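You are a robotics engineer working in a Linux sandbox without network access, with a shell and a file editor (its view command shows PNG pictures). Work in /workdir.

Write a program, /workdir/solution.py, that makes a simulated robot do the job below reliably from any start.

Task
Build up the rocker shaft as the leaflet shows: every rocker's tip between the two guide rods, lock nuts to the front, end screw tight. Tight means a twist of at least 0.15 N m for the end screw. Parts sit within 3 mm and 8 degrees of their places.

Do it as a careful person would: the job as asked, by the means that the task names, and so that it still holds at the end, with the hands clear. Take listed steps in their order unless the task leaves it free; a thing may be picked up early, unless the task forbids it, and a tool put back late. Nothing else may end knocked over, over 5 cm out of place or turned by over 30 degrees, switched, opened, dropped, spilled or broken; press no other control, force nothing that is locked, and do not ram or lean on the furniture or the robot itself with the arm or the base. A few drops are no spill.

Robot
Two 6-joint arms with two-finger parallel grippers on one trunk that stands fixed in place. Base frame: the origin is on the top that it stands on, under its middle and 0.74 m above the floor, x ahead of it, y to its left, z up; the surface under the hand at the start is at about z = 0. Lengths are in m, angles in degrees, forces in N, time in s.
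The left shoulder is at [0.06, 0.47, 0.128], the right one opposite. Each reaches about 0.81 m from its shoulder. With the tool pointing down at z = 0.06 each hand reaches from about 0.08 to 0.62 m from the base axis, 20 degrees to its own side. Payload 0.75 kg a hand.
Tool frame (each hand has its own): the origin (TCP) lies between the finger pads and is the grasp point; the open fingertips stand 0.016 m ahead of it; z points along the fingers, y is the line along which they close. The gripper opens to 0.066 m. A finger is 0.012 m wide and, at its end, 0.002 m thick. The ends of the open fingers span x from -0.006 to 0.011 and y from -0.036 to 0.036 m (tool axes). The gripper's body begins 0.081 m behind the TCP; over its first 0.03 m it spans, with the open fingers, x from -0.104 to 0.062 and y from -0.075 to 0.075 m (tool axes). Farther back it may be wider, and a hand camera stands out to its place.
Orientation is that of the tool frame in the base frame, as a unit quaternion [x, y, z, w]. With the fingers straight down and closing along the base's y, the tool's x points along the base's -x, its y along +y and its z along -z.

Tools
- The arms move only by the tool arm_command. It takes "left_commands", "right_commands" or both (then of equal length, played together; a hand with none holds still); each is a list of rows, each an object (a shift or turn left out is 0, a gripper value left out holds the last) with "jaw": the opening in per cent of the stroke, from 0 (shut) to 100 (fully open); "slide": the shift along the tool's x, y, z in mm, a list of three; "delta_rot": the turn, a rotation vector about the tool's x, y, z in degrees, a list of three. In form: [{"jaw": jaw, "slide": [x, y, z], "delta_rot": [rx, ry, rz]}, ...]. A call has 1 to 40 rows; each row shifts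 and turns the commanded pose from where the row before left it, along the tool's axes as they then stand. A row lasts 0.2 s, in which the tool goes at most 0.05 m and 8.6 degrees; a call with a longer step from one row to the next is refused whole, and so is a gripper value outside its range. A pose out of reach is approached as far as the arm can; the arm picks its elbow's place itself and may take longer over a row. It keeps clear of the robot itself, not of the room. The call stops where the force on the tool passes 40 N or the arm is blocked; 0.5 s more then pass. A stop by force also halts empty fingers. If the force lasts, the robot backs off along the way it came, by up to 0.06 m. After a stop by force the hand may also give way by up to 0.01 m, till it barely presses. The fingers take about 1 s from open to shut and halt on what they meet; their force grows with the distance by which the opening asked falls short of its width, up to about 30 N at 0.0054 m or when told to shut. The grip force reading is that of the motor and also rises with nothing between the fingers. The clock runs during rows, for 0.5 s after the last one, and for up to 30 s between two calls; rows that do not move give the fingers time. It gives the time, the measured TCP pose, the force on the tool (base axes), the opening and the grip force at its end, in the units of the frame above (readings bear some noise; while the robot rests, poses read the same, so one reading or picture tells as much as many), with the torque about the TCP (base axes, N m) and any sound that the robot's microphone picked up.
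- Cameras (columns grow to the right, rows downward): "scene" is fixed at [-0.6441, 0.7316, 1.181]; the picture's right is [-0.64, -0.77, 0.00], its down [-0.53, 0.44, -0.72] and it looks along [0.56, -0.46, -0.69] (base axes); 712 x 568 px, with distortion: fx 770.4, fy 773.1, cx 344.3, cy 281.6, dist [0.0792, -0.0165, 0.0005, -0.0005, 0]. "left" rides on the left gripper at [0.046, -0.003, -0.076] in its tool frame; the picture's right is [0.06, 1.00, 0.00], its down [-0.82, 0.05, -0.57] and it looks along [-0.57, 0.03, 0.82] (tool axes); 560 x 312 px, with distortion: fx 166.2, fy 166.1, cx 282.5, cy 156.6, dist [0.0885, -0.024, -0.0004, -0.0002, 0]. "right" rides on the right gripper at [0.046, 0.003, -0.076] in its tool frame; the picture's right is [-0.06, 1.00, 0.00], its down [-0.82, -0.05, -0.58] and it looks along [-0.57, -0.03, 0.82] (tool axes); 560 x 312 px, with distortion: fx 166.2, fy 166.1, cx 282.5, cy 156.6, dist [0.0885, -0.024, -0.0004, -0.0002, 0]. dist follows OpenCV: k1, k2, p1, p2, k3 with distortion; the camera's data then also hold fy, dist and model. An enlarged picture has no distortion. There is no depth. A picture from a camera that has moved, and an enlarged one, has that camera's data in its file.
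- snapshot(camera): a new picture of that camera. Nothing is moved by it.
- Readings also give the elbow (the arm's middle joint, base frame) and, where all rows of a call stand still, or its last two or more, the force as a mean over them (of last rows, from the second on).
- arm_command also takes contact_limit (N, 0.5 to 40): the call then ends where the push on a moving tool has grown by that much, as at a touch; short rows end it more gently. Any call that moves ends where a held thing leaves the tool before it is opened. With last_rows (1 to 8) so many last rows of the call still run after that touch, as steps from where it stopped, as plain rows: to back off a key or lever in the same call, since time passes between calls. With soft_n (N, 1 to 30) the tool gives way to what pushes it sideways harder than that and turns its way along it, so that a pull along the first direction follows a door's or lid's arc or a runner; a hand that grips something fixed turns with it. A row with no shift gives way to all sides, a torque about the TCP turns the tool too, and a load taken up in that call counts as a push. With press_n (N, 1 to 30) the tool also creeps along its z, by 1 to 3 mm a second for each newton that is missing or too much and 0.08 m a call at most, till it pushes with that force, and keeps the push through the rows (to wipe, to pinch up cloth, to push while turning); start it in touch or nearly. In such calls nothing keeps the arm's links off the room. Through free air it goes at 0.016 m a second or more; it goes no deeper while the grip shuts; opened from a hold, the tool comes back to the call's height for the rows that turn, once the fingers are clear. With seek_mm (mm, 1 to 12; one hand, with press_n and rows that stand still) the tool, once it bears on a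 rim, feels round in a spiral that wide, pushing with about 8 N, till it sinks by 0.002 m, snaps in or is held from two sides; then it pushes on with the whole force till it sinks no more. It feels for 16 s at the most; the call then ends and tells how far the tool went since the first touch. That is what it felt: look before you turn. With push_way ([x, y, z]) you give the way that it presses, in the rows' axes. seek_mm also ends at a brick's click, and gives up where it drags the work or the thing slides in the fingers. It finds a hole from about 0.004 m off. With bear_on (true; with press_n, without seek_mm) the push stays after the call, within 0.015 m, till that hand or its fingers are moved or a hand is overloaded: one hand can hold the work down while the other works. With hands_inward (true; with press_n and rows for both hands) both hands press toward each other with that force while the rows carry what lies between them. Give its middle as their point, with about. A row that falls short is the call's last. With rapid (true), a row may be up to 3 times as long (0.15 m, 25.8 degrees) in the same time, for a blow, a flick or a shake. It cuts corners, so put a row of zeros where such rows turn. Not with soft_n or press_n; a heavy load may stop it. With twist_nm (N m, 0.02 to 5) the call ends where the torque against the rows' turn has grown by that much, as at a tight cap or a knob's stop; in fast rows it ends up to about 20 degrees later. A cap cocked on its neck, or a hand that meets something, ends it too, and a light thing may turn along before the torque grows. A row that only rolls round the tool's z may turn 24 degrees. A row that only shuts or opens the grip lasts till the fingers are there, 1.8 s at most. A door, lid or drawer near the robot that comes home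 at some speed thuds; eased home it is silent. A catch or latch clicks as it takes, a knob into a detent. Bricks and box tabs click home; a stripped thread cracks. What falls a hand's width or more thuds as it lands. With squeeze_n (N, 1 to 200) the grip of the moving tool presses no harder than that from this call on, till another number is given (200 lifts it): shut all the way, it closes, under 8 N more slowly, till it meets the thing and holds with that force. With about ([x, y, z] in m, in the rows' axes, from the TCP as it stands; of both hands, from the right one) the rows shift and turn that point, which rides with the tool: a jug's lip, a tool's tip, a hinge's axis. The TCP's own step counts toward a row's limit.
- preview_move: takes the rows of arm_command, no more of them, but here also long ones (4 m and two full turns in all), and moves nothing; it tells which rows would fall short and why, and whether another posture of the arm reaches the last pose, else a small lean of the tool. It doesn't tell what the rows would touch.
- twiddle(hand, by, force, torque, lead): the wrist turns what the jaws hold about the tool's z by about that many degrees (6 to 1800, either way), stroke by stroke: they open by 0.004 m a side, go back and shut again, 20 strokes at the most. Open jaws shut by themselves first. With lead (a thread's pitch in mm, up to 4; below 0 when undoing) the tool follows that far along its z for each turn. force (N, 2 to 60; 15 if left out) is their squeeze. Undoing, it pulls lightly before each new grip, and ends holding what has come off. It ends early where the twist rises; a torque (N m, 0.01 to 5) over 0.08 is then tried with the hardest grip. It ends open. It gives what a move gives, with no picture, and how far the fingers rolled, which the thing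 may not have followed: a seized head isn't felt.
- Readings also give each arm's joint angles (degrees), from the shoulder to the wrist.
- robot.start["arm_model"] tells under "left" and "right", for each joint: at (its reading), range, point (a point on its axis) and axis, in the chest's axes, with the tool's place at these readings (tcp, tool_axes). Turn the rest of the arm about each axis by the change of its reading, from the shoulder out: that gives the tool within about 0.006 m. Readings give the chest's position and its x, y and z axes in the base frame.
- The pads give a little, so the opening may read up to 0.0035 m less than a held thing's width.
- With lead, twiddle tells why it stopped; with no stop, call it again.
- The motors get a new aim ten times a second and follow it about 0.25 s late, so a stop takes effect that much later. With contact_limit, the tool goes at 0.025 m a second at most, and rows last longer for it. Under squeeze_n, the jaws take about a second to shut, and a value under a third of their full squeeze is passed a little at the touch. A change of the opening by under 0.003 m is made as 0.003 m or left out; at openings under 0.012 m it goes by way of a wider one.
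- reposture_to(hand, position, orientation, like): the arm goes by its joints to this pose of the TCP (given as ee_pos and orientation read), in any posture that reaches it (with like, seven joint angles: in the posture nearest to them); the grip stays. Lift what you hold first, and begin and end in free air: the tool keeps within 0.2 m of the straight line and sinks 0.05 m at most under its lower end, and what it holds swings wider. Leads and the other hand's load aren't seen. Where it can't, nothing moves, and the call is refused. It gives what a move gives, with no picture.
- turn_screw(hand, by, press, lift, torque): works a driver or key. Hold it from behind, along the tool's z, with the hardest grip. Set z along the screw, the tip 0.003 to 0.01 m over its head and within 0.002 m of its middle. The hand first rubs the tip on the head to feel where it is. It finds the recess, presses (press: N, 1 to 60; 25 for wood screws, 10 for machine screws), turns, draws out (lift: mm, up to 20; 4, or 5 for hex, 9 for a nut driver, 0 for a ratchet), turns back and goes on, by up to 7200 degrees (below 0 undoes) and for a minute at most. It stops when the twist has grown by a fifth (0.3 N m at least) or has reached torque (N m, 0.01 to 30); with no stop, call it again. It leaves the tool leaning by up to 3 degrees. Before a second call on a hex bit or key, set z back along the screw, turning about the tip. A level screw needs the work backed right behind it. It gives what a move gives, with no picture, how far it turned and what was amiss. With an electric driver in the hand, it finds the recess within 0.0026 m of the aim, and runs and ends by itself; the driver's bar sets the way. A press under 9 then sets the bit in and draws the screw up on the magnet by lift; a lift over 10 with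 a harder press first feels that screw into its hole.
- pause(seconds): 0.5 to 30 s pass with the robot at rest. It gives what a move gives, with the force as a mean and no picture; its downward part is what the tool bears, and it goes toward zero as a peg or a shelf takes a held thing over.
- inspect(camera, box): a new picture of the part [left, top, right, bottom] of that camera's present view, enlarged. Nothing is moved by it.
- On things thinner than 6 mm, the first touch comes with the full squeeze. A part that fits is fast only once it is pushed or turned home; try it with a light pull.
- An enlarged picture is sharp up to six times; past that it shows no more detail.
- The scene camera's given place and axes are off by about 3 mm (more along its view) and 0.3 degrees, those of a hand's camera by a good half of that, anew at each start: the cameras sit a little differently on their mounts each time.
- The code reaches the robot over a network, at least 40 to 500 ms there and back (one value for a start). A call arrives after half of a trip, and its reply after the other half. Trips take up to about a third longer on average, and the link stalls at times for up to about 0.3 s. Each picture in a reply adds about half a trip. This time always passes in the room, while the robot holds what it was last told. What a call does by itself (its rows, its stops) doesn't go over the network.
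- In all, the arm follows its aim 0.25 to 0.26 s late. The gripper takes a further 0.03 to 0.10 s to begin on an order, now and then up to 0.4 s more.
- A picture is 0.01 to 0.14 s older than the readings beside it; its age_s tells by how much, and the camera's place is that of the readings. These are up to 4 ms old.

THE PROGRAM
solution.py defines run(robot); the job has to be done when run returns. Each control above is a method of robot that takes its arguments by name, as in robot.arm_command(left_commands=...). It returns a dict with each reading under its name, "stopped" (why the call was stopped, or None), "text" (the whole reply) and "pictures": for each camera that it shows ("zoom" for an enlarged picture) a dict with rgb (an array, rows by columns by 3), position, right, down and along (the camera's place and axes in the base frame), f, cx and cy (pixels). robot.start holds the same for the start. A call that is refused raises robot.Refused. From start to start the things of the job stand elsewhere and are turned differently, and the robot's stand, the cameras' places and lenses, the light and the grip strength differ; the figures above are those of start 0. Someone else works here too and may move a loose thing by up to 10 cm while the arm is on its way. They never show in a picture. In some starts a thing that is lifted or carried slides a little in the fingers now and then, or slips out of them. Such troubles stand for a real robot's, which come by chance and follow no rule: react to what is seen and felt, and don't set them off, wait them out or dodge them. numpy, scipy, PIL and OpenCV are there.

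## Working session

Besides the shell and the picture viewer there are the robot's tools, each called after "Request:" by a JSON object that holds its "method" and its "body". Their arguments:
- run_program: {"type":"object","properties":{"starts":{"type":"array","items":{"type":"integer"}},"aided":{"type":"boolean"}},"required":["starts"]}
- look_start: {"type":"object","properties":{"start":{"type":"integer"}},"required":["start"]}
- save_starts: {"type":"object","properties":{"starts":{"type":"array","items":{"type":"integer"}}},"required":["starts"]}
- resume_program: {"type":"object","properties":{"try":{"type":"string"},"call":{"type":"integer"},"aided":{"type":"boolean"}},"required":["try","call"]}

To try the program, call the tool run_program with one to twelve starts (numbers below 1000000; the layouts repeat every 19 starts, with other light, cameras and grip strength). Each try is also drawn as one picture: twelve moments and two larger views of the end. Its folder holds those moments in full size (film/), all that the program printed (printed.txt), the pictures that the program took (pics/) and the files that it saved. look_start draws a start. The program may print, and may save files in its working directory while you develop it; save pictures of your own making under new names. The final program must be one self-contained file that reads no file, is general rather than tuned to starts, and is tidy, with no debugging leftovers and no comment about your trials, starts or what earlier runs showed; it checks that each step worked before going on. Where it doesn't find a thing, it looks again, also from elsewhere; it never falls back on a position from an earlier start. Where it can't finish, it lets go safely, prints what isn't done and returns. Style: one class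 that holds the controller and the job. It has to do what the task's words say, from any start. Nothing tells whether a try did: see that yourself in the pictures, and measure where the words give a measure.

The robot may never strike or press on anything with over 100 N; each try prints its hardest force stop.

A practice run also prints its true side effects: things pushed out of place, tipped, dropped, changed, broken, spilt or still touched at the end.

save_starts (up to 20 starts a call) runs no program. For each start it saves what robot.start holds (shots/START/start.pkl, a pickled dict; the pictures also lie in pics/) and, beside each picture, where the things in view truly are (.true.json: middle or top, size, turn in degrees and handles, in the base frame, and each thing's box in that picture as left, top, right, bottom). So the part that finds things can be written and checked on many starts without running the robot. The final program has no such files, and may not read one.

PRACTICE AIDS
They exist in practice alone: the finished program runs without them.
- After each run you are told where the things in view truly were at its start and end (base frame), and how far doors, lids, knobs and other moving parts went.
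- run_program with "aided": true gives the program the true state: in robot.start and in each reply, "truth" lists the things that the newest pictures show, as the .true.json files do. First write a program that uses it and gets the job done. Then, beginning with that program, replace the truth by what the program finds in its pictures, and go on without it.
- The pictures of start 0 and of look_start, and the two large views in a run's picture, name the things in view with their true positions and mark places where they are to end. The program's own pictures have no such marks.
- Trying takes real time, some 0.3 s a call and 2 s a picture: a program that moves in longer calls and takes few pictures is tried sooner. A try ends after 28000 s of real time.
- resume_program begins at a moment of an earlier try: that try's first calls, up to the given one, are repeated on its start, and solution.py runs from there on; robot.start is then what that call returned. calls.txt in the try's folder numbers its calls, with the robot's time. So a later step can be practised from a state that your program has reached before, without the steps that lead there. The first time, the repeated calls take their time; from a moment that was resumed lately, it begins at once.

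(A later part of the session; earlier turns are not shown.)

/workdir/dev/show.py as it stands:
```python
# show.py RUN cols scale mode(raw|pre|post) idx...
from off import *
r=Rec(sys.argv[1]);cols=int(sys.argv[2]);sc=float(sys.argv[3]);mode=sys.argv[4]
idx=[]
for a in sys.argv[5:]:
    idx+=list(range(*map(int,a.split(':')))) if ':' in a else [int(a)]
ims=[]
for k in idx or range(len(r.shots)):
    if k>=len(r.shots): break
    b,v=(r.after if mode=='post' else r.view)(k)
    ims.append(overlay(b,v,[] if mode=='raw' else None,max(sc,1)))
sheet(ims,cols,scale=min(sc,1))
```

View /workdir/start0/pics/000_scene.png

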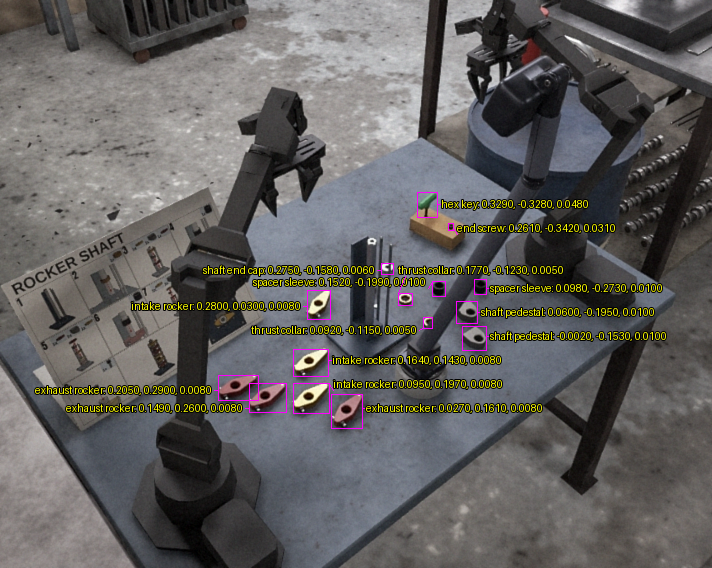

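```bash
cd /workdir; ls runs; ls runs/015_start7 | head -20; grep -v '^$' runs/015_start7/printed.txt | head -60 | cut -c1-250; cat dev/t6.py; cat dev/t12.py
```

```text
002_start7
003_start7
004_start7
005_start7
006_start7
007_start7
008_start7
009_start7
010_start0
010_start11
010_start13
010_start7
011_start11
011_start7
012_start7
013_start7
014_start7
015_start7
016_start7
017_start7
018_start7
019_start7
020_start7
021_start7
022_start7
023_start7
024_start7
025_start7
calls.txt
film
film.png
pics
printed.txt
rec.pkl
solution.py
[5 t=11 v2] jig [244.33  -4.01  -0.  ] -0.014907256435246726 [-0.12  0.05  0.05  2.9   0.11  1.72  0.65  0.22  0.25]
[11 t=28 v4] jig [254.84   0.17   0.  ] 1.7880043973531026 [ 0.27 -0.35 -0.13  0.33 -2.04 -0.43 -3.24 -2.2  -3.07]
[42 t=70 v28] [('tru', array([0., 0.]), 0), ('jig', array([249.,   2.]), 0), ('int', array([270., 149.]), -75), ('exh', array([126., 128.]), -63), ('exh', array([337., 256.]), -87), ('int', array([205., 157.]), -93), ('exh', array([214., 271.]), -79)
[42 t=70 v28] MARK surveyed
[42 t=70 v28] PICK collar [373.46 -88.29] yaw -3 right cost 0.6 48.0 lean 30 head 165 [38.53 48.76 58.68 25.86 93.02 51.76]
[43 t=76 v28]  jaws 48.0 F=[1.5, 2.3, 0.5] T=[-0.07, -0.1, -0.13] w=48.1 g=0.1
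[46 t=81 v30]  track collar ok p [372.75 -88.72   0.  ] axis [-0. -0.] yaw -3.0 agree 1.00   jig [248.33   1.65]
[47 t=84 v30]  slide True [381.41 -91.53  31.07] err [-0.11  0.45  0.63  0.07  0.08  0.13] F=[-3.1, -3.4, 2.3] T=[-0.12, -0.16, -0.11] w=48.1 g=0.0
[48 t=84 v31]  track collar ok p [372.7  -88.71   0.  ] axis [-0.  0.] yaw -2.6 agree 1.00   jig [248.27   1.62]
[48 t=84 v31]  settle [-0.45  0.44  0.56  0.02  0.03  0.48] -> [-0.45  0.44  0.56  0.02  0.03  0.48] 0 moves
[49 t=86 v31]  slide True [381.37 -91.47  20.07] err [-0.3  -0.09 -1.01 -0.1   0.07  0.36] F=[2.7, 0.8, 3.7] T=[-0.17, 0.05, -0.03] w=48.1 g=0.0
[50 t=88 v31]  settle [-0.3  -0.09 -2.01 -0.1   0.07  0.36] -> [ 0.1  -0.18 -1.51 -0.1   0.07  0.36] 1 moves
[51 t=89 v31]  jaws 0 F=[2.9, 0.8, 3.3] T=[-0.27, 0.07, 0.02] w=26.7 g=25.9
[52 t=91 v31]  slide True [379.89 -92.    57.84] err [ 0.94 -0.19  0.64  0.1  -0.42 -0.4 ] F=[-0.9, -1.7, -5.6] T=[0.16, -0.09, 0.05] w=26.7 g=26.2
[53 t=91 v32]  track collar ok p [370.25 -91.28  38.53] axis [ 1.48 -1.25] yaw -2.6 agree 0.94 inhand [-2.22 -1.75 19.99] jig [248.63   1.7 ]
[55 t=98 v33]  track collar ok p [246.13   1.67 282.4 ] axis [1.41 1.48] yaw -74.5 agree 0.92 inhand [-2.57 -2.   19.91] jig [248.45   1.78]
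[56 t=100 v33]  settle [ 2.32  0.11  0.2   1.48 -1.41 -0.19] -> [-0.03  0.06 -1.3  -0.05  0.22 -0.1 ] 1 moves
[57 t=100 v34]  track collar ok p [247.96   1.9  283.46] axis [-0.25 -0.1 ] yaw -74.5 agree 0.91 inhand [-2.63 -2.07 19.9 ] jig [248.39   1.76]
[58 t=102 v34]  slide True [250.67  -6.1  282.05] err [ 0.26  0.1  -0.21  0.18  0.03 -0.06] F=[6.8, 13.7, 6.4] T=[-0.21, 0.04, -0.03] w=26.7 g=25.6
[59 t=102 v35]  track collar ok p [248.19   1.52 263.71] axis [-0.09  0.14] yaw -74.7 agree 0.89 inhand [-2.71 -2.08 19.86] jig [248.37   1.76]
[60 t=104 v35]  jaws 0 F=[6.3, 13.0, 6.1] T=[-0.16, 0.05, -0.1] w=27.3 g=7.2
[61 t=106 v35]  nudge z 254.5 err [-0.41  0.34 -1.3  -0.08  0.19  0.05] F=[4.7, 10.3, 5.5] T=[-0.07, -0.1, 0.03] w=27.3 g=6.7
[62 t=108 v35]  nudge z 246.8 err [ 1.04 -0.2  -3.86 -0.57 -0.12 -0.03] F=[-0.8, 1.4, -0.1] T=[0.11, 0.07, -0.13] w=27.3 g=5.4
[63 t=109 v35]  nudge z 241.7 err [ 0.93 -0.1  -1.19 -0.31 -0.13 -0.21] F=[3.0, 6.7, 6.1] T=[-0.17, 0.13, -0.04] w=27.3 g=5.4
[64 t=111 v35]  nudge z 233.9 err [ 0.87 -0.31 -1.24 -0.13  0.12 -0.41] F=[3.8, 6.5, 5.7] T=[-0.13, 0.11, -0.03] w=27.3 g=5.1
[65 t=113 v35]  nudge z 226.1 err [ 0.91  0.04 -1.38 -0.1   0.07 -0.19] F=[2.8, 8.6, 4.5] T=[-0.15, 0.06, -0.01] w=27.3 g=5.1
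[66 t=114 v35]  nudge z 224.0 err [ 1.18 -0.3  -1.45  0.21 -0.17  0.07] F=[-0.3, 1.0, 5.1] T=[-0.1, 0.11, 0.19] w=27.3 g=5.6
[67 t=114 v36]  track collar unseen p [247.38   2.31 225.96] axis [0.17 0.15] yaw -74.8 agree 1.00 inhand [-2.62 -2.11 19.95] jig [248.37   1.79]
   [68 arm_command]  heard: thud
[68 t=117 v36]  jaws 36.3 F=[1.9, 2.7, 0.9] T=[-0.08, 0.11, 0.05] w=36.3 g=0.0
[69 t=120 v36]  slide True [250.17  -5.71 302.6 ] err [-0.97 -0.18  1.79  0.31 -0.24  0.13] F=[-7.2, -10.9, -8.7] T=[0.12, -0.01, 0.13] w=36.3 g=0.0
[69 t=120 v36] MARK threaded
[69 t=120 v36] PICK exhaust [336.56 255.45] yaw -87 left cost 1.4 50.5 lean 30 head -0 [ 22.47   5.67 133.36  44.66  36.66  75.81]
[71 t=127 v36]  jaws 50.5 F=[0.4, 0.4, -0.4] T=[-0.05, 0.02, -0.09] w=50.0 g=0.1
[74 t=130 v38]  track exhaust ok p [336.72 255.3    0.  ] axis [-0.  0.] yaw -86.9 agree 1.00   jig [248.43   1.74]
[75 t=134 v38]  slide True [336.24 264.09  33.57] err [-0.37 -0.88  0.37  0.01 -0.02 -0.24] F=[1.7, 0.7, 4.1] T=[0.03, 0.13, -0.02] w=50.0 g=0.0
[76 t=134 v39]  track exhaust ok p [336.64 255.35   0.  ] axis [-0.  0.] yaw -86.9 agree 0.94   jig [248.4    1.77]
[76 t=134 v39]  settle [-0.27 -0.67  0.31  0.03 -0.05 -0.27] -> [-0.27 -0.67  0.31  0.03 -0.05 -0.27] 0 moves
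[77 t=136 v39]  slide True [336.17 264.14  22.57] err [ 0.25 -0.27  0.44 -0.01 -0.13 -0.15] F=[0.9, 0.8, 3.9] T=[0.08, 0.06, 0.04] w=50.0 g=0.1
[77 t=136 v39]  settle [ 0.25 -0.27 -0.56 -0.01 -0.13 -0.15] -> [ 0.25 -0.27 -0.56 -0.01 -0.13 -0.15] 0 moves
[78 t=137 v39]  jaws 0 F=[0.2, 1.0, 4.0] T=[0.13, 0.03, 0.06] w=30.7 g=25.9
[79 t=140 v39]  slide True [336.02 264.13  61.92] err [ 0.26 -0.07  0.26 -0.17 -0.22 -0.01] F=[0.1, 0.7, -7.0] T=[-0.05, 0.01, -0.13] w=30.7 g=26.0
[80 t=140 v40]  track exhaust ok p [337.15 256.32  39.74] axis [0.27 0.61] yaw -87.0 agree 0.95 inhand [-3.9  -0.44 23.11] jig [248.24   1.74]
[82 t=146 v41]  track exhaust ok p [247.01   1.27 281.38] axis [-0.03 -0.43] yaw -89.8 agree 0.95 inhand [-4.02 -0.46 23.12] jig [248.18   1.7 ]
[83 t=148 v41]  slide True [247.6    9.61 285.69] err [-1.   -0.17  0.78 -0.19  0.2   0.1 ] F=[5.0, -12.9, 5.2] T=[0.17, 0.05, 0.11] w=30.7 g=25.8
[84 t=148 v42]  track exhaust ok p [249.32   1.55 262.82] axis [-0.21 -0.25] yaw -89.7 agree 0.93 inhand [-4.01 -0.46 23.08] jig [248.27   1.69]
[85 t=150 v42]  settle [-1.06  0.14  0.78 -0.25  0.22  0.11] -> [ 0.5  -0.33  0.05 -0.1   0.01 -0.01] 1 moves
[86 t=150 v43]  track exhaust ok p [247.78   1.94 263.63] axis [-0.02 -0.13] yaw -89.6 agree 0.95 inhand [-4.01 -0.47 23.07] jig [248.32   1.69]
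[87 t=152 v43]  jaws 0 F=[6.8, -11.5, 4.8] T=[0.18, -0.13, -0.13] w=30.9 g=5.8
[88 t=154 v43]  nudge z 254.4 err [-1.06 -0.92 -1.29  0.48  0.05 -0.29] F=[5.8, -11.0, 5.4] T=[0.15, 0.07, -0.06] w=30.9 g=5.7
[89 t=156 v43]  nudge z 246.7 err [-0.01 -0.82 -1.72  0.46  0.37 -0.37] F=[4.8, -8.1, 7.2] T=[0.14, 0.21, 0.11] w=30.9 g=5.8
[90 t=158 v43]  nudge z 239.5 err [-0.19 -1.18  0.17 -0.88  0.11 -0.17] F=[0.1, 1.4, 3.8] T=[0.07, 0.14, -0.01] w=30.9 g=6.0
[91 t=159 v43]  nudge z 230.3 err [-0.43 -0.98  0.61 -0.29  0.17 -0.29] F=[5.8, -9.2, 4.4] T=[0.22, 0.02, -0.06] w=30.9 g=6.1
[92 t=161 v43]  nudge z 224.0 err [-0.2  -0.97 -1.88 -0.29  0.12 -0.48] F=[5.2, -8.2, 3.9] T=[0.18, 0.18, 0.06] w=30.9 g=6.3
[93 t=161 v44]  track exhaust unseen p [248.4    2.52 226.11] axis [-0.07 -0.3 ] yaw -89.1 agree 0.96 inhand [-4.04 -0.46 23.08] jig [248.44   1.68]
   [94 arm_command]  heard: thud
[94 t=162 v44]  jaws 39.900000000000006 F=[4.0, -7.4, 2.6] T=[0.15, 0.02, 0.11] w=39.9 g=0.1
[95 t=165 v44]  slide True [247.22  10.06 302.6 ] err [ 0.09  0.69 -0.7   0.22  0.05  0.09] F=[-2.8, 10.9, -7.5] T=[-0.08, -0.09, -0.05] w=39.9 g=0.1
[95 t=165 v44] MARK threaded
[95 t=165 v44] PICK pedestal [ 431.05 -160.41] yaw -104 right cost 1.5 62.5 lean 30 head 180 [ 28.95  22.98 104.81  37.79  39.25 105.45]
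from off import *
r=Rec('012');b=r.at(r.states[40])
b.bodies = [x for x in b.bodies if x.kind != 'leaflet']
for kind in ORDER:
    t=time.time();p=b.choose(kind);x=p.part;d=b.direct_plan(x,x.p,x.R)
    print(x.kind,x.p,p and (p.hand,round(p.cost,1),p.opening,(x.R@p.grip.R)[:,2],b.posture(p.hand,p.grip,x.p,x.R)),d is not None or b.staging_place(p.hand,p.grip,x),round(time.time()-t,2))
    x.mounted=True;x.p=b.on_shaft(b.next_height());x.R=turn(2,-90);b.stack.append(x)
from off import *
J=json.load(open('jigs.json'));b=builder(0)
for i in range(19):
    k=[t for t in TRUTH[str(i)] if t['name']=='hex key']
    if not k: print(i,'no key');continue
    k=k[0];kp=np.array(k['centre'])*1000;kp[2]=79;hand='left' if i==13 else 'right';x,y,_=J[str(i)]
    s=f"{i:2d} key {kp[:2]} {k['yaw']:5.0f} jig {x,y}"
    for lean in (-40,-45,-50,-55,-60):
        picks=''
        for a in (0,180):
            R=leaning(k['yaw']+a,lean);qs=[b.reach(hand,kp+r*UP-R@FINGERTIP,R,1.5) for r in (0,45)]
            picks+='-' if any(q is None for q in qs) else '%d'%min(9,b.strain(qs[0]))
        hs=[h for h in range(-90,90,2) if (q:=b.reach(hand,np.array([x,y,352.])-(R:=leaning(SIDE[hand]*(90-h),lean))@FINGERTIP,R,1)) is not None and q[2]>33]
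        s+=f" | {picks} {hs[0] if hs else 0:3d}..{hs[-1] if hs else 0:3d}"
    print(s)
```

```bash
cd /workdir; cat dev/e7.py dev/e8.py; for r in 023 024; do echo == $r; grep -v '^$' runs/${r}_start7/printed.txt | cut -c1-220 | head -60; done
```

```text
def main(b):
    hand = 'left'
    b.verbose = False
    screw = next(x for x in b.bodies if x.kind == 'screw')
    tr = lambda: [(t['centre'][2], t['yaw'], t['tilt']) for t in b.robot.truth if t['name'] in ('end screw', 'shaft end cap')]
    total = [0]
    def roll(angle, **k):
        n = int(abs(angle) // 23) + 1
        b.reply = b.robot.arm_command(left_commands=[{'delta_rot': [0, 0, angle / n]}] * n, **k)
        total[0] += angle
        p, R = b.tool(hand)
        b.log('%4.0f' % total[0], 'lag %.2f' % (total[0] + b.joints(hand)[5] - q6), 'Tz %.2f' % (b.reply['left_torque'] @ b.read_pose(hand)[1][:, 2]), 'head', (b.on_shaft(270) - p) @ R, b.stat(hand))
    q6 = b.joints(hand)[5]
    b.set_jaws(hand, 0, squeeze_n=200)
    roll(30); roll(15)
    for k in range(24): roll(2.5)
    b.set_jaws(hand, 21)
    b.look_at(hand, screw.p, 30); b.log(tr())
    roll(-45)
    b.set_jaws(hand, 0, squeeze_n=200)
    for k in range(14): roll(1.5)
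    b.set_jaws(hand, 21)
    b.look_at(hand, screw.p, 30); b.log(tr())
    b.mark()


def main(b):
    hand = 'left'
    b.verbose = False
    screw = next(x for x in b.bodies if x.kind == 'screw')
    tr = lambda: [t['yaw'] for t in b.robot.truth if t['name'] in ('end screw', 'shaft end cap')]
    def roll(angle, step=23, **k):
        n = int(abs(angle) // step) + 1
        b.reply = b.robot.arm_command(left_commands=[{'delta_rot': [0, 0, angle / n]}] * n + [{}] * 2, **k)
        p, R = b.tool(hand)
        return 'Tz %.2f w %.1f q6 %.0f head %s' % (b.reply['left_torque'] @ b.read_pose(hand)[1][:, 2], b.opening(hand), b.joints(hand)[5], (b.on_shaft(270) - p) @ R)
    def stroke(tag, angle=65, step=23, squeeze=200, **k):
        b.set_jaws(hand, 0, squeeze_n=squeeze); w = b.opening(hand)
        s = roll(angle, step, **k)
        b.set_jaws(hand, 21)
        roll(-angle)
        b.look_at(hand, screw.p, 30); b.log(tag, 'w0 %.1f' % w, s, tr())
    roll(-45); b.arms[hand].command = None
    R = leaning(112, -12) @ turn(2, -32)
    b.settle(hand, b.on_shaft(269) - R @ [1, 0, 16.3], R, 1.0)
    for k in range(3): stroke('13N', squeeze=13)
    for k in range(4): stroke('full')
    for k in range(2): stroke('slow', step=5)
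    b.settle(hand, b.on_shaft(267) - R @ [1.5, 0, 16.3], R, 0.8)
    for k in range(3): stroke('deep')
    for k in range(3): stroke('rapid', step=70, rapid=True)
    b.mark()
== 023
[608 t=1075 v0]   30 lag 1.23 Tz -0.19 head [ 0.23 -1.08 15.07] F=[-0.8, 1.1, 3.6] T=[0.3, 0.01, 0.23] w=10.9 g=25.4
[609 t=1076 v0]   45 lag 1.06 Tz -0.24 head [-0.01 -0.95 15.09] F=[-5.3, 11.5, 0.6] T=[0.02, -0.05, 0.26] w=10.7 g=26.0
[610 t=1077 v0]   48 lag 1.27 Tz -0.22 head [-0.04 -0.97 15.07] F=[-4.8, 12.2, 0.5] T=[-0.06, 0.08, 0.2] w=10.7 g=26.1
[611 t=1078 v0]   50 lag 1.24 Tz -0.31 head [-0.06 -0.97 15.06] F=[0.2, 2.1, 4.5] T=[0.29, 0.19, 0.32] w=10.7 g=26.1
[612 t=1080 v0]   52 lag 1.24 Tz -0.30 head [-0.07 -0.89 15.06] F=[-2.2, 4.3, 1.6] T=[0.24, 0.18, 0.31] w=10.7 g=26.2
[613 t=1081 v0]   55 lag 1.42 Tz -0.31 head [-0.01 -0.82 15.12] F=[-1.4, 3.0, 2.0] T=[0.27, 0.22, 0.31] w=10.7 g=25.8
[614 t=1082 v0]   58 lag 1.17 Tz -0.28 head [ 0.09 -0.82 15.11] F=[2.2, -6.2, 10.5] T=[0.29, 0.21, 0.29] w=10.9 g=25.8
[615 t=1083 v0]   60 lag 1.41 Tz -0.31 head [ 0.2  -0.69 15.19] F=[0.7, -0.9, 4.1] T=[0.23, 0.22, 0.31] w=10.9 g=26.3
[616 t=1084 v0]   62 lag 1.26 Tz -0.36 head [-0.   -0.73 15.  ] F=[0.7, -2.3, 5.1] T=[0.22, 0.19, 0.36] w=11.1 g=26.3
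[617 t=1085 v0]   65 lag 1.03 Tz -0.29 head [ 0.24 -0.65 15.06] F=[1.7, -3.0, 5.0] T=[0.29, 0.16, 0.31] w=11.3 g=25.9
[618 t=1086 v0]   68 lag 1.35 Tz -0.27 head [ 0.39 -0.67 15.01] F=[0.1, 1.8, 3.6] T=[0.22, 0.14, 0.28] w=11.5 g=25.6
[619 t=1088 v0]   70 lag 0.98 Tz -0.32 head [ 0.69 -0.37 15.25] F=[0.9, -2.8, 4.7] T=[0.27, 0.16, 0.33] w=11.5 g=25.8
[620 t=1089 v0]   72 lag 1.46 Tz -0.28 head [ 0.88 -0.39 15.22] F=[1.4, -4.3, 4.8] T=[0.15, 0.14, 0.28] w=11.8 g=25.5
[621 t=1090 v0]   75 lag 1.14 Tz -0.29 head [ 0.99 -0.27 15.29] F=[-4.5, 12.2, -4.0] T=[-0.04, -0.09, 0.31] w=11.8 g=25.9
[622 t=1091 v0]   78 lag 1.06 Tz -0.24 head [ 1.21 -0.21 15.25] F=[-0.4, 2.4, 0.1] T=[0.15, 0.05, 0.26] w=12.0 g=26.0
[623 t=1092 v0]   80 lag 1.16 Tz -0.24 head [ 1.46 -0.4  15.28] F=[0.7, 1.8, 1.4] T=[0.13, 0.2, 0.23] w=12.0 g=26.2
[624 t=1093 v0]   82 lag 1.26 Tz -0.26 head [ 1.64 -0.4  15.24] F=[-0.9, 0.9, 1.9] T=[0.1, 0.1, 0.26] w=12.0 g=25.9
[625 t=1094 v0]   85 lag 1.05 Tz -0.27 head [ 1.91 -0.25 15.21] F=[-1.7, 1.8, 1.1] T=[0.12, 0.1, 0.27] w=12.0 g=25.8
[626 t=1095 v0]   88 lag 1.11 Tz -0.23 head [ 2.41 -0.32 14.99] F=[4.3, -11.4, 10.3] T=[0.17, 0.15, 0.23] w=12.0 g=25.9
[627 t=1096 v0]   90 lag 1.24 Tz -0.20 head [ 2.65 -0.24 14.95] F=[4.9, -12.9, 11.5] T=[0.17, 0.14, 0.2] w=12.0 g=25.7
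[628 t=1097 v0]   92 lag 0.83 Tz -0.23 head [ 2.41 -0.22 15.  ] F=[-5.0, 14.0, -3.8] T=[-0.2, -0.03, 0.21] w=12.0 g=25.5
[629 t=1098 v0]   95 lag 0.86 Tz -0.16 head [ 2.5  -0.17 15.01] F=[5.3, -12.0, 11.6] T=[0.17, 0.11, 0.17] w=11.8 g=25.5
[630 t=1100 v0]   98 lag 0.81 Tz -0.16 head [ 2.24  0.29 15.2 ] F=[-4.4, 13.5, -4.0] T=[-0.19, 0.02, 0.14] w=11.8 g=25.7
[631 t=1101 v0]  100 lag 1.04 Tz -0.16 head [ 2.38  0.33 15.09] F=[5.2, -11.9, 11.4] T=[0.2, 0.13, 0.17] w=11.5 g=26.2
[632 t=1102 v0]  102 lag 0.81 Tz -0.11 head [ 2.62  0.35 15.12] F=[-5.2, 12.5, -2.9] T=[-0.13, -0.04, 0.1] w=11.5 g=25.4
[633 t=1103 v0]  105 lag 0.90 Tz -0.10 head [ 2.76  0.43 15.11] F=[2.9, -5.4, 6.3] T=[0.17, 0.06, 0.11] w=11.3 g=25.3
[635 t=1104 v1] [(0.259, -142.0, 0), (0.26, 107.0, 0)]
[636 t=1106 v1]   60 lag -0.13 Tz 0.11 head [ 1.93  2.23 16.06] F=[0.7, -2.8, 3.1] T=[0.19, -0.04, -0.08] w=21.2 g=0.0
[638 t=1108 v1]   62 lag 1.05 Tz -0.37 head [ 2.07 -0.96 14.9 ] F=[-4.0, 10.2, -1.0] T=[0.06, -0.06, 0.4] w=10.9 g=26.3
[639 t=1110 v1]   63 lag 1.14 Tz -0.31 head [ 2.03 -1.   14.91] F=[-5.5, 14.5, -4.0] T=[-0.08, -0.04, 0.31] w=10.9 g=26.3
[640 t=1111 v1]   64 lag 1.12 Tz -0.34 head [ 2.01 -0.95 14.89] F=[-5.1, 15.6, -4.1] T=[-0.11, 0.07, 0.32] w=11.1 g=26.0
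[641 t=1112 v1]   66 lag 1.09 Tz -0.34 head [ 1.94 -0.91 14.89] F=[-0.3, 2.9, 0.6] T=[0.03, 0.12, 0.33] w=11.1 g=25.7
[642 t=1113 v1]   68 lag 1.01 Tz -0.20 head [ 1.94 -0.85 14.86] F=[-2.9, 8.9, -0.2] T=[0.02, 0.09, 0.19] w=11.3 g=26.0
[643 t=1114 v1]   69 lag 1.06 Tz -0.27 head [ 1.93 -0.89 14.98] F=[-5.2, 15.0, -5.0] T=[-0.11, 0.04, 0.26] w=11.3 g=26.2
[644 t=1116 v1]   70 lag 0.95 Tz -0.30 head [ 1.92 -0.78 14.98] F=[-4.5, 12.0, -1.9] T=[-0.1, 0.06, 0.28] w=11.5 g=26.3
[645 t=1117 v1]   72 lag 0.93 Tz -0.35 head [ 1.86 -0.74 14.99] F=[-2.5, 6.0, 0.8] T=[0.08, -0.05, 0.38] w=11.5 g=26.1
[646 t=1118 v1]   74 lag 1.07 Tz -0.30 head [ 1.92 -0.73 14.98] F=[-5.4, 13.3, -3.7] T=[-0.13, 0.02, 0.29] w=11.5 g=26.5
[647 t=1119 v1]   75 lag 1.09 Tz -0.30 head [ 2.16 -0.68 14.91] F=[2.8, -4.6, 5.8] T=[0.17, 0.03, 0.32] w=11.8 g=26.0
[648 t=1120 v1]   76 lag 1.20 Tz -0.28 head [ 2.25 -0.68 14.88] F=[4.6, -10.9, 12.2] T=[0.22, 0.11, 0.3] w=11.8 g=26.1
[649 t=1121 v1]   78 lag 1.06 Tz -0.27 head [ 2.38 -0.57 14.85] F=[2.9, -8.5, 8.7] T=[0.13, 0.17, 0.26] w=11.8 g=26.0
[650 t=1122 v1]   80 lag 1.38 Tz -0.27 head [ 2.49 -0.59 14.92] F=[0.4, 0.4, 1.1] T=[0.02, 0.19, 0.24] w=11.8 g=25.6
[651 t=1123 v1]   81 lag 1.27 Tz -0.28 head [ 2.65 -0.72 14.87] F=[4.6, -10.9, 11.1] T=[0.16, 0.2, 0.27] w=12.0 g=26.3
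[653 t=1124 v2] [(0.259, -142.0, 0), (0.26, 104.0, 0)]
[653 t=1124 v2] MARK 
== 024
   [613 arm_command] stopped in row 5 (left hand): the held thing left the tool; the commanded pose is now the measured one stopped in row 5 (left hand): the held thing left the tool; the commanded pose is now the measur
[616 t=1090 v1] 13N w0 10.7 Tz 0.03 w 0.0 q6 -34 head [ 0.89 -0.85 19.76] [-141.0, 134.0]
[621 t=1097 v2] 13N w0 0.0 Tz -0.11 w 0.0 q6 -33 head [-0.5  -3.22 19.46] [-141.0, 134.0]
[626 t=1105 v3] 13N w0 0.0 Tz -0.15 w 0.0 q6 -33 head [ 0.37 -2.43 21.45] [-141.0, 134.0]
[631 t=1112 v4] full w0 0.0 Tz -0.17 w 0.0 q6 -33 head [ 0.75  0.3  21.38] [-141.0, 134.0]
[636 t=1119 v5] full w0 0.0 Tz -0.11 w 0.0 q6 -33 head [ 0.63  0.78 20.35] [-141.0, 134.0]
[641 t=1126 v6] full w0 0.0 Tz -0.11 w 0.0 q6 -33 head [ 1.74 -0.26 19.73] [-141.0, 134.0]
[646 t=1133 v7] full w0 0.0 Tz -0.12 w 0.0 q6 -33 head [ 1.94 -0.35 20.72] [-141.0, 134.0]
[651 t=1142 v8] slow w0 0.0 Tz -0.12 w 0.0 q6 -33 head [ 0.41 -0.23 21.29] [-141.0, 134.0]
[656 t=1152 v9] slow w0 0.0 Tz -0.18 w 0.0 q6 -33 head [ 1.57  0.09 20.23] [-141.0, 134.0]
[665 t=1164 v10] deep w0 12.2 Tz -0.30 w 10.9 q6 -34 head [ 0.23  0.32 14.56] [-141.0, 112.0]
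   [667 arm_command] stopped in row 5 (left hand): the held thing left the tool; the commanded pose is now the measured one stopped in row 5 (left hand): the held thing left the tool; the commanded pose is now the measur
[670 t=1172 v11] deep w0 10.5 Tz 0.02 w 0.0 q6 -34 head [ 3.31  1.33 19.32] [-141.0, 112.0]
[675 t=1179 v12] deep w0 0.0 Tz -0.15 w 0.0 q6 -34 head [ 3.9   3.63 19.18] [-141.0, 112.0]
Traceback (most recent call last):
  File "solution.py", line 1362, in run
    main(b)
    ~~~~^^^
  File "solution.py", line 1396, in main
    for k in range(3): stroke('rapid', step=70, rapid=True)
                       ~~~~~~^^^^^^^^^^^^^^^^^^^^^^^^^^^^^^
  File "solution.py", line 1384, in stroke
    s = roll(angle, step, **k)
  File "solution.py", line 1379, in roll
    b.reply = b.robot.arm_command(left_commands=[{'delta_rot': [0, 0, angle / n]}] * n + [{}] * 2, **k)
              ~~~~~~~~~~~~~~~~~~~^^^^^^^^^^^^^^^^^^^^^^^^^^^^^^^^^^^^^^^^^^^^^^^^^^^^^^^^^^^^^^^^^^^^^^
  File "solution.py", line 1272, in call
    r = getattr(s._robot, name)(**kw); s.n += 1
Refused: row 1 steps farther than a row can; nothing moved
```

```bash
cd /workdir; grep -v '^$' runs/022_start7/printed.txt | cut -c1-220 | tail -52; ls -la --time-style=full-iso runs/010_start*/printed.txt runs/011_*/printed.txt runs/009*/printed.txt
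```

```text
[581 t=1026 v5] roll -160 None [69.36 25.95 43.03 -3.35 98.61 78.54] tip [249.37  -1.13 268.88] F=[4.6, -8.2, 7.0] T=[0.18, 0.07, -0.16] w=21.0 g=1.0 [1.19, -1.36, 2.3]
[582 t=1026 v6]  track screw unseen p [249.37   2.84 272.16] axis [-0.  0.] yaw -0.0 agree 0.45   jig [249.24   1.66]
[582 t=1026 v6] [(0.259, -141.0, 0), (0.262, -165.0, 0)]
[582 t=1026 v6] MARK stroke
[583 t=1029 v6]  jaws 0 F=[-2.5, 10.5, -0.2] T=[-0.02, -0.16, -0.07] w=13.4 g=8.4
[584 t=1033 v6] roll 160 None [ 69.36  25.92  43.08  -3.34  99.48 -80.85] tip [248.07   2.   268.25] F=[-2.8, 7.0, -0.4] T=[0.13, 0.17, 0.11] w=12.4 g=10.7 [-2.09, 7.04, 1.25]
[585 t=1034 v6]  jaws 21 F=[-3.0, 10.5, -6.1] T=[0.05, 0.04, 0.08] w=21.4 g=0.0
[586 t=1037 v6] roll -160 None [69.3  25.82 43.28 -3.43 98.45 78.35] tip [250.1   -0.65 268.77] F=[2.3, -1.3, 2.2] T=[0.0, 0.0, -0.14] w=21.4 g=0.8 [2.27, -3.29, 3.32]
[586 t=1037 v6] MARK stroke
[587 t=1039 v6]  jaws 0 F=[-0.6, 6.2, -0.2] T=[-0.03, -0.1, -0.12] w=13.2 g=7.1
[588 t=1042 v6] roll 160 None [ 69.3   26.06  42.81  -3.18  99.62 -81.24] tip [248.14   1.69 268.48] F=[-2.6, 5.9, -0.8] T=[-0.06, -0.04, 0.17] w=12.8 g=9.0 [-1.23, 3.42, 2.0]
[589 t=1043 v6]  jaws 21 F=[-2.2, 6.2, -4.6] T=[0.09, 0.13, 0.06] w=21.0 g=0.2
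[590 t=1046 v6] roll -160 None [69.3  26.01 42.87 -3.68 98.62 78.5 ] tip [251.17  -0.83 269.33] F=[3.4, -7.6, 6.8] T=[0.14, 0.12, -0.15] w=21.0 g=0.2 [2.92, -4.53, 4.57]
[591 t=1046 v7]  track screw unseen p [249.37   2.84 272.16] axis [-0.  0.] yaw -0.0 agree 0.69   jig [249.25   1.68]
[591 t=1046 v7] [(0.259, -141.0, 0), (0.261, -94.0, 0)]
[591 t=1046 v7] MARK stroke
[592 t=1048 v7]  jaws 0 F=[-1.6, 9.4, -0.1] T=[0.03, -0.11, -0.01] w=12.4 g=26.3
[593 t=1051 v7] roll 160 None [ 69.46  25.95  42.85  -3.21  99.58 -80.97] tip [246.8    1.48 269.25] F=[-1.8, 7.3, 0.6] T=[0.02, 0.17, 0.07] w=10.9 g=26.2 [-3.03, 7.89, -0.07]
[594 t=1052 v7]  jaws 21 F=[-1.3, 3.2, -1.3] T=[0.15, 0.07, 0.17] w=21.0 g=0.3
[595 t=1055 v7] roll -160 None [69.33 25.97 43.01 -3.36 98.71 78.39] tip [249.52  -0.61 268.85] F=[0.5, 1.5, 0.0] T=[0.13, 0.06, -0.15] w=21.0 g=0.2 [-0.94, 4.43, -2.23]
[596 t=1055 v8]  track screw unseen p [249.37   2.84 272.16] axis [-0.  0.] yaw -0.0 agree 0.63   jig [249.25   1.68]
[596 t=1055 v8] [(0.259, -141.0, 0), (0.261, 128.0, 0)]
[596 t=1055 v8] MARK stroke
[597 t=1057 v8]  jaws 0 F=[3.1, -5.5, 8.8] T=[0.35, 0.09, -0.02] w=12.6 g=25.2
[598 t=1060 v8] roll 160 None [ 69.24  25.93  43.08  -3.42  99.57 -81.14] tip [249.25   2.91 268.21] F=[3.3, -8.7, 12.2] T=[0.42, 0.29, 0.13] w=12.4 g=26.1 [2.48, -5.83, 10.08]
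[599 t=1061 v8]  jaws 21 F=[1.2, 0.5, 1.3] T=[0.1, 0.12, 0.04] w=21.2 g=0.0
[600 t=1064 v8] roll -160 None [69.28 25.92 43.14 -3.18 98.55 78.16] tip [249.38  -0.95 268.69] F=[2.8, -5.1, 4.6] T=[0.16, 0.05, -0.14] w=21.4 g=0.6 [0.82, -0.63, 1.48]
[601 t=1064 v9]  track screw unseen p [249.37   2.84 272.16] axis [-0.  0.] yaw -0.0 agree 0.65   jig [249.25   1.68]
[601 t=1064 v9] [(0.259, -141.0, 0), (0.26, -37.0, 0)]
[601 t=1064 v9] MARK stroke
[602 t=1066 v9]  jaws 0 F=[0.2, 1.5, 3.8] T=[0.22, -0.07, -0.06] w=12.4 g=25.8
[603 t=1068 v9] roll 160 None [ 69.28  25.81  43.32  -3.29  99.34 -81.17] tip [248.54   2.47 268.04] F=[-2.3, 6.0, -0.1] T=[0.13, 0.09, 0.15] w=10.9 g=26.0 [-2.38, 6.99, 1.16]
[604 t=1069 v9]  jaws 21 F=[-1.8, 6.8, -2.9] T=[0.08, 0.12, 0.05] w=21.0 g=0.0
[605 t=1072 v9] roll -160 None [69.33 25.93 43.   -3.31 98.66 78.18] tip [249.33  -0.85 269.37] F=[2.6, -3.9, 5.8] T=[0.16, 0.11, -0.17] w=21.2 g=0.3 [-0.63, 2.94, -0.97]
[606 t=1072 v10]  track screw unseen p [249.37   2.84 272.16] axis [-0.  0.] yaw -0.0 agree 0.51   jig [249.25   1.68]
[606 t=1072 v10] [(0.259, -141.0, 0), (0.26, -178.0, 0)]
[606 t=1072 v10] MARK stroke
[607 t=1074 v10]  jaws 0 F=[-7.0, 19.4, -5.1] T=[-0.01, -0.13, -0.04] w=12.2 g=26.1
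[608 t=1078 v10] roll 160 None [ 70.    25.93  42.97  -2.88  99.3  -81.04] tip [241.53  -1.35 269.02] F=[-3.1, 5.2, -0.4] T=[0.01, 0.09, 0.13] w=11.3 g=26.1 [-4.03, 5.21, -0.13]
[609 t=1079 v10]  jaws 21 F=[-4.7, 8.6, -4.8] T=[0.07, 0.11, 0.09] w=21.2 g=0.1
[610 t=1082 v10] roll -160 None [69.35 25.92 42.97 -3.33 98.7  78.42] tip [249.24  -0.74 269.56] F=[0.0, 2.8, -1.2] T=[-0.09, -0.02, -0.16] w=21.2 g=0.0 [-0.68, 2.34, -1.0]
[611 t=1082 v11]  track screw unseen p [249.37   2.84 272.16] axis [-0.  0.] yaw -0.0 agree 0.60   jig [249.25   1.68]
[611 t=1082 v11] [(0.259, -141.0, 0), (0.26, 108.0, 0)]
[611 t=1082 v11] MARK stroke
[612 t=1084 v11]  jaws 0 F=[-3.0, 9.5, 0.7] T=[0.0, -0.09, 0.04] w=10.9 g=26.1
   [613 arm_command] stopped in row 3 (left hand): the held thing left the tool; the commanded pose is now the measured one stopped in row 3 (left hand): the held thing left the tool; the commanded pose is now the measur
[613 t=1085 v11] roll 160 stopped in row 3 (left hand): the held thing left the tool; the commanded pose is now the measured one [70.01 25.84 43.09 -3.1  99.37 23.13] tip [242.    -0.41 269.08] F=[4.5, -10.2, 5.8] T=[-0.
[614 t=1087 v11]  jaws 21 F=[2.1, -9.6, 6.3] T=[-0.08, 0.03, -0.09] w=20.8 g=0.1
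[615 t=1089 v11] roll -55.457341768717214 None [ 70.43  25.83  43.16  -2.95 100.22  78.63] tip [236.86   1.16 268.17] F=[-3.5, 9.5, -7.1] T=[-0.03, -0.11, -0.12] w=21.0 g=0.2 [-2.85, 5.24, -4.69]
[616 t=1089 v12]  track screw unseen p [249.37   2.84 272.16] axis [-0.  0.] yaw -0.0 agree 0.57   jig [249.25   1.68]
[616 t=1089 v12] [(0.259, -141.0, 0), (0.26, 108.0, 0)]
[616 t=1089 v12] MARK stroke
-rw-r--r-- 1 agent agent 2549 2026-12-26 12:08:15.803546340 +0000 runs/009_start7/printed.txt
-rw-r--r-- 1 agent agent 1501 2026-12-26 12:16:12.928820494 +0000 runs/010_start0/printed.txt
-rw-r--r-- 1 agent agent 1501 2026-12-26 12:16:19.492530760 +0000 runs/010_start11/printed.txt
-rw-r--r-- 1 agent agent 1501 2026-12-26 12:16:15.542384805 +0000 runs/010_start13/printed.txt
-rw-r--r-- 1 agent agent 2381 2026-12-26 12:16:39.764821475 +0000 runs/010_start7/printed.txt
-rw-r--r-- 1 agent agent 1791 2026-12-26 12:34:21.884860295 +0000 runs/011_start11/printed.txt
-rw-r--r-- 1 agent agent 1789 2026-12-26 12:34:23.296860346 +0000 runs/011_start7/printed.txt
```

```bash
cd /workdir; python3 dev/show.py 025 3 0.9 raw 0:8; python3 -c "
import cv2;print(cv2.imread('v/a.png').shape)"
```

```text
(842, 1512, 3)
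```

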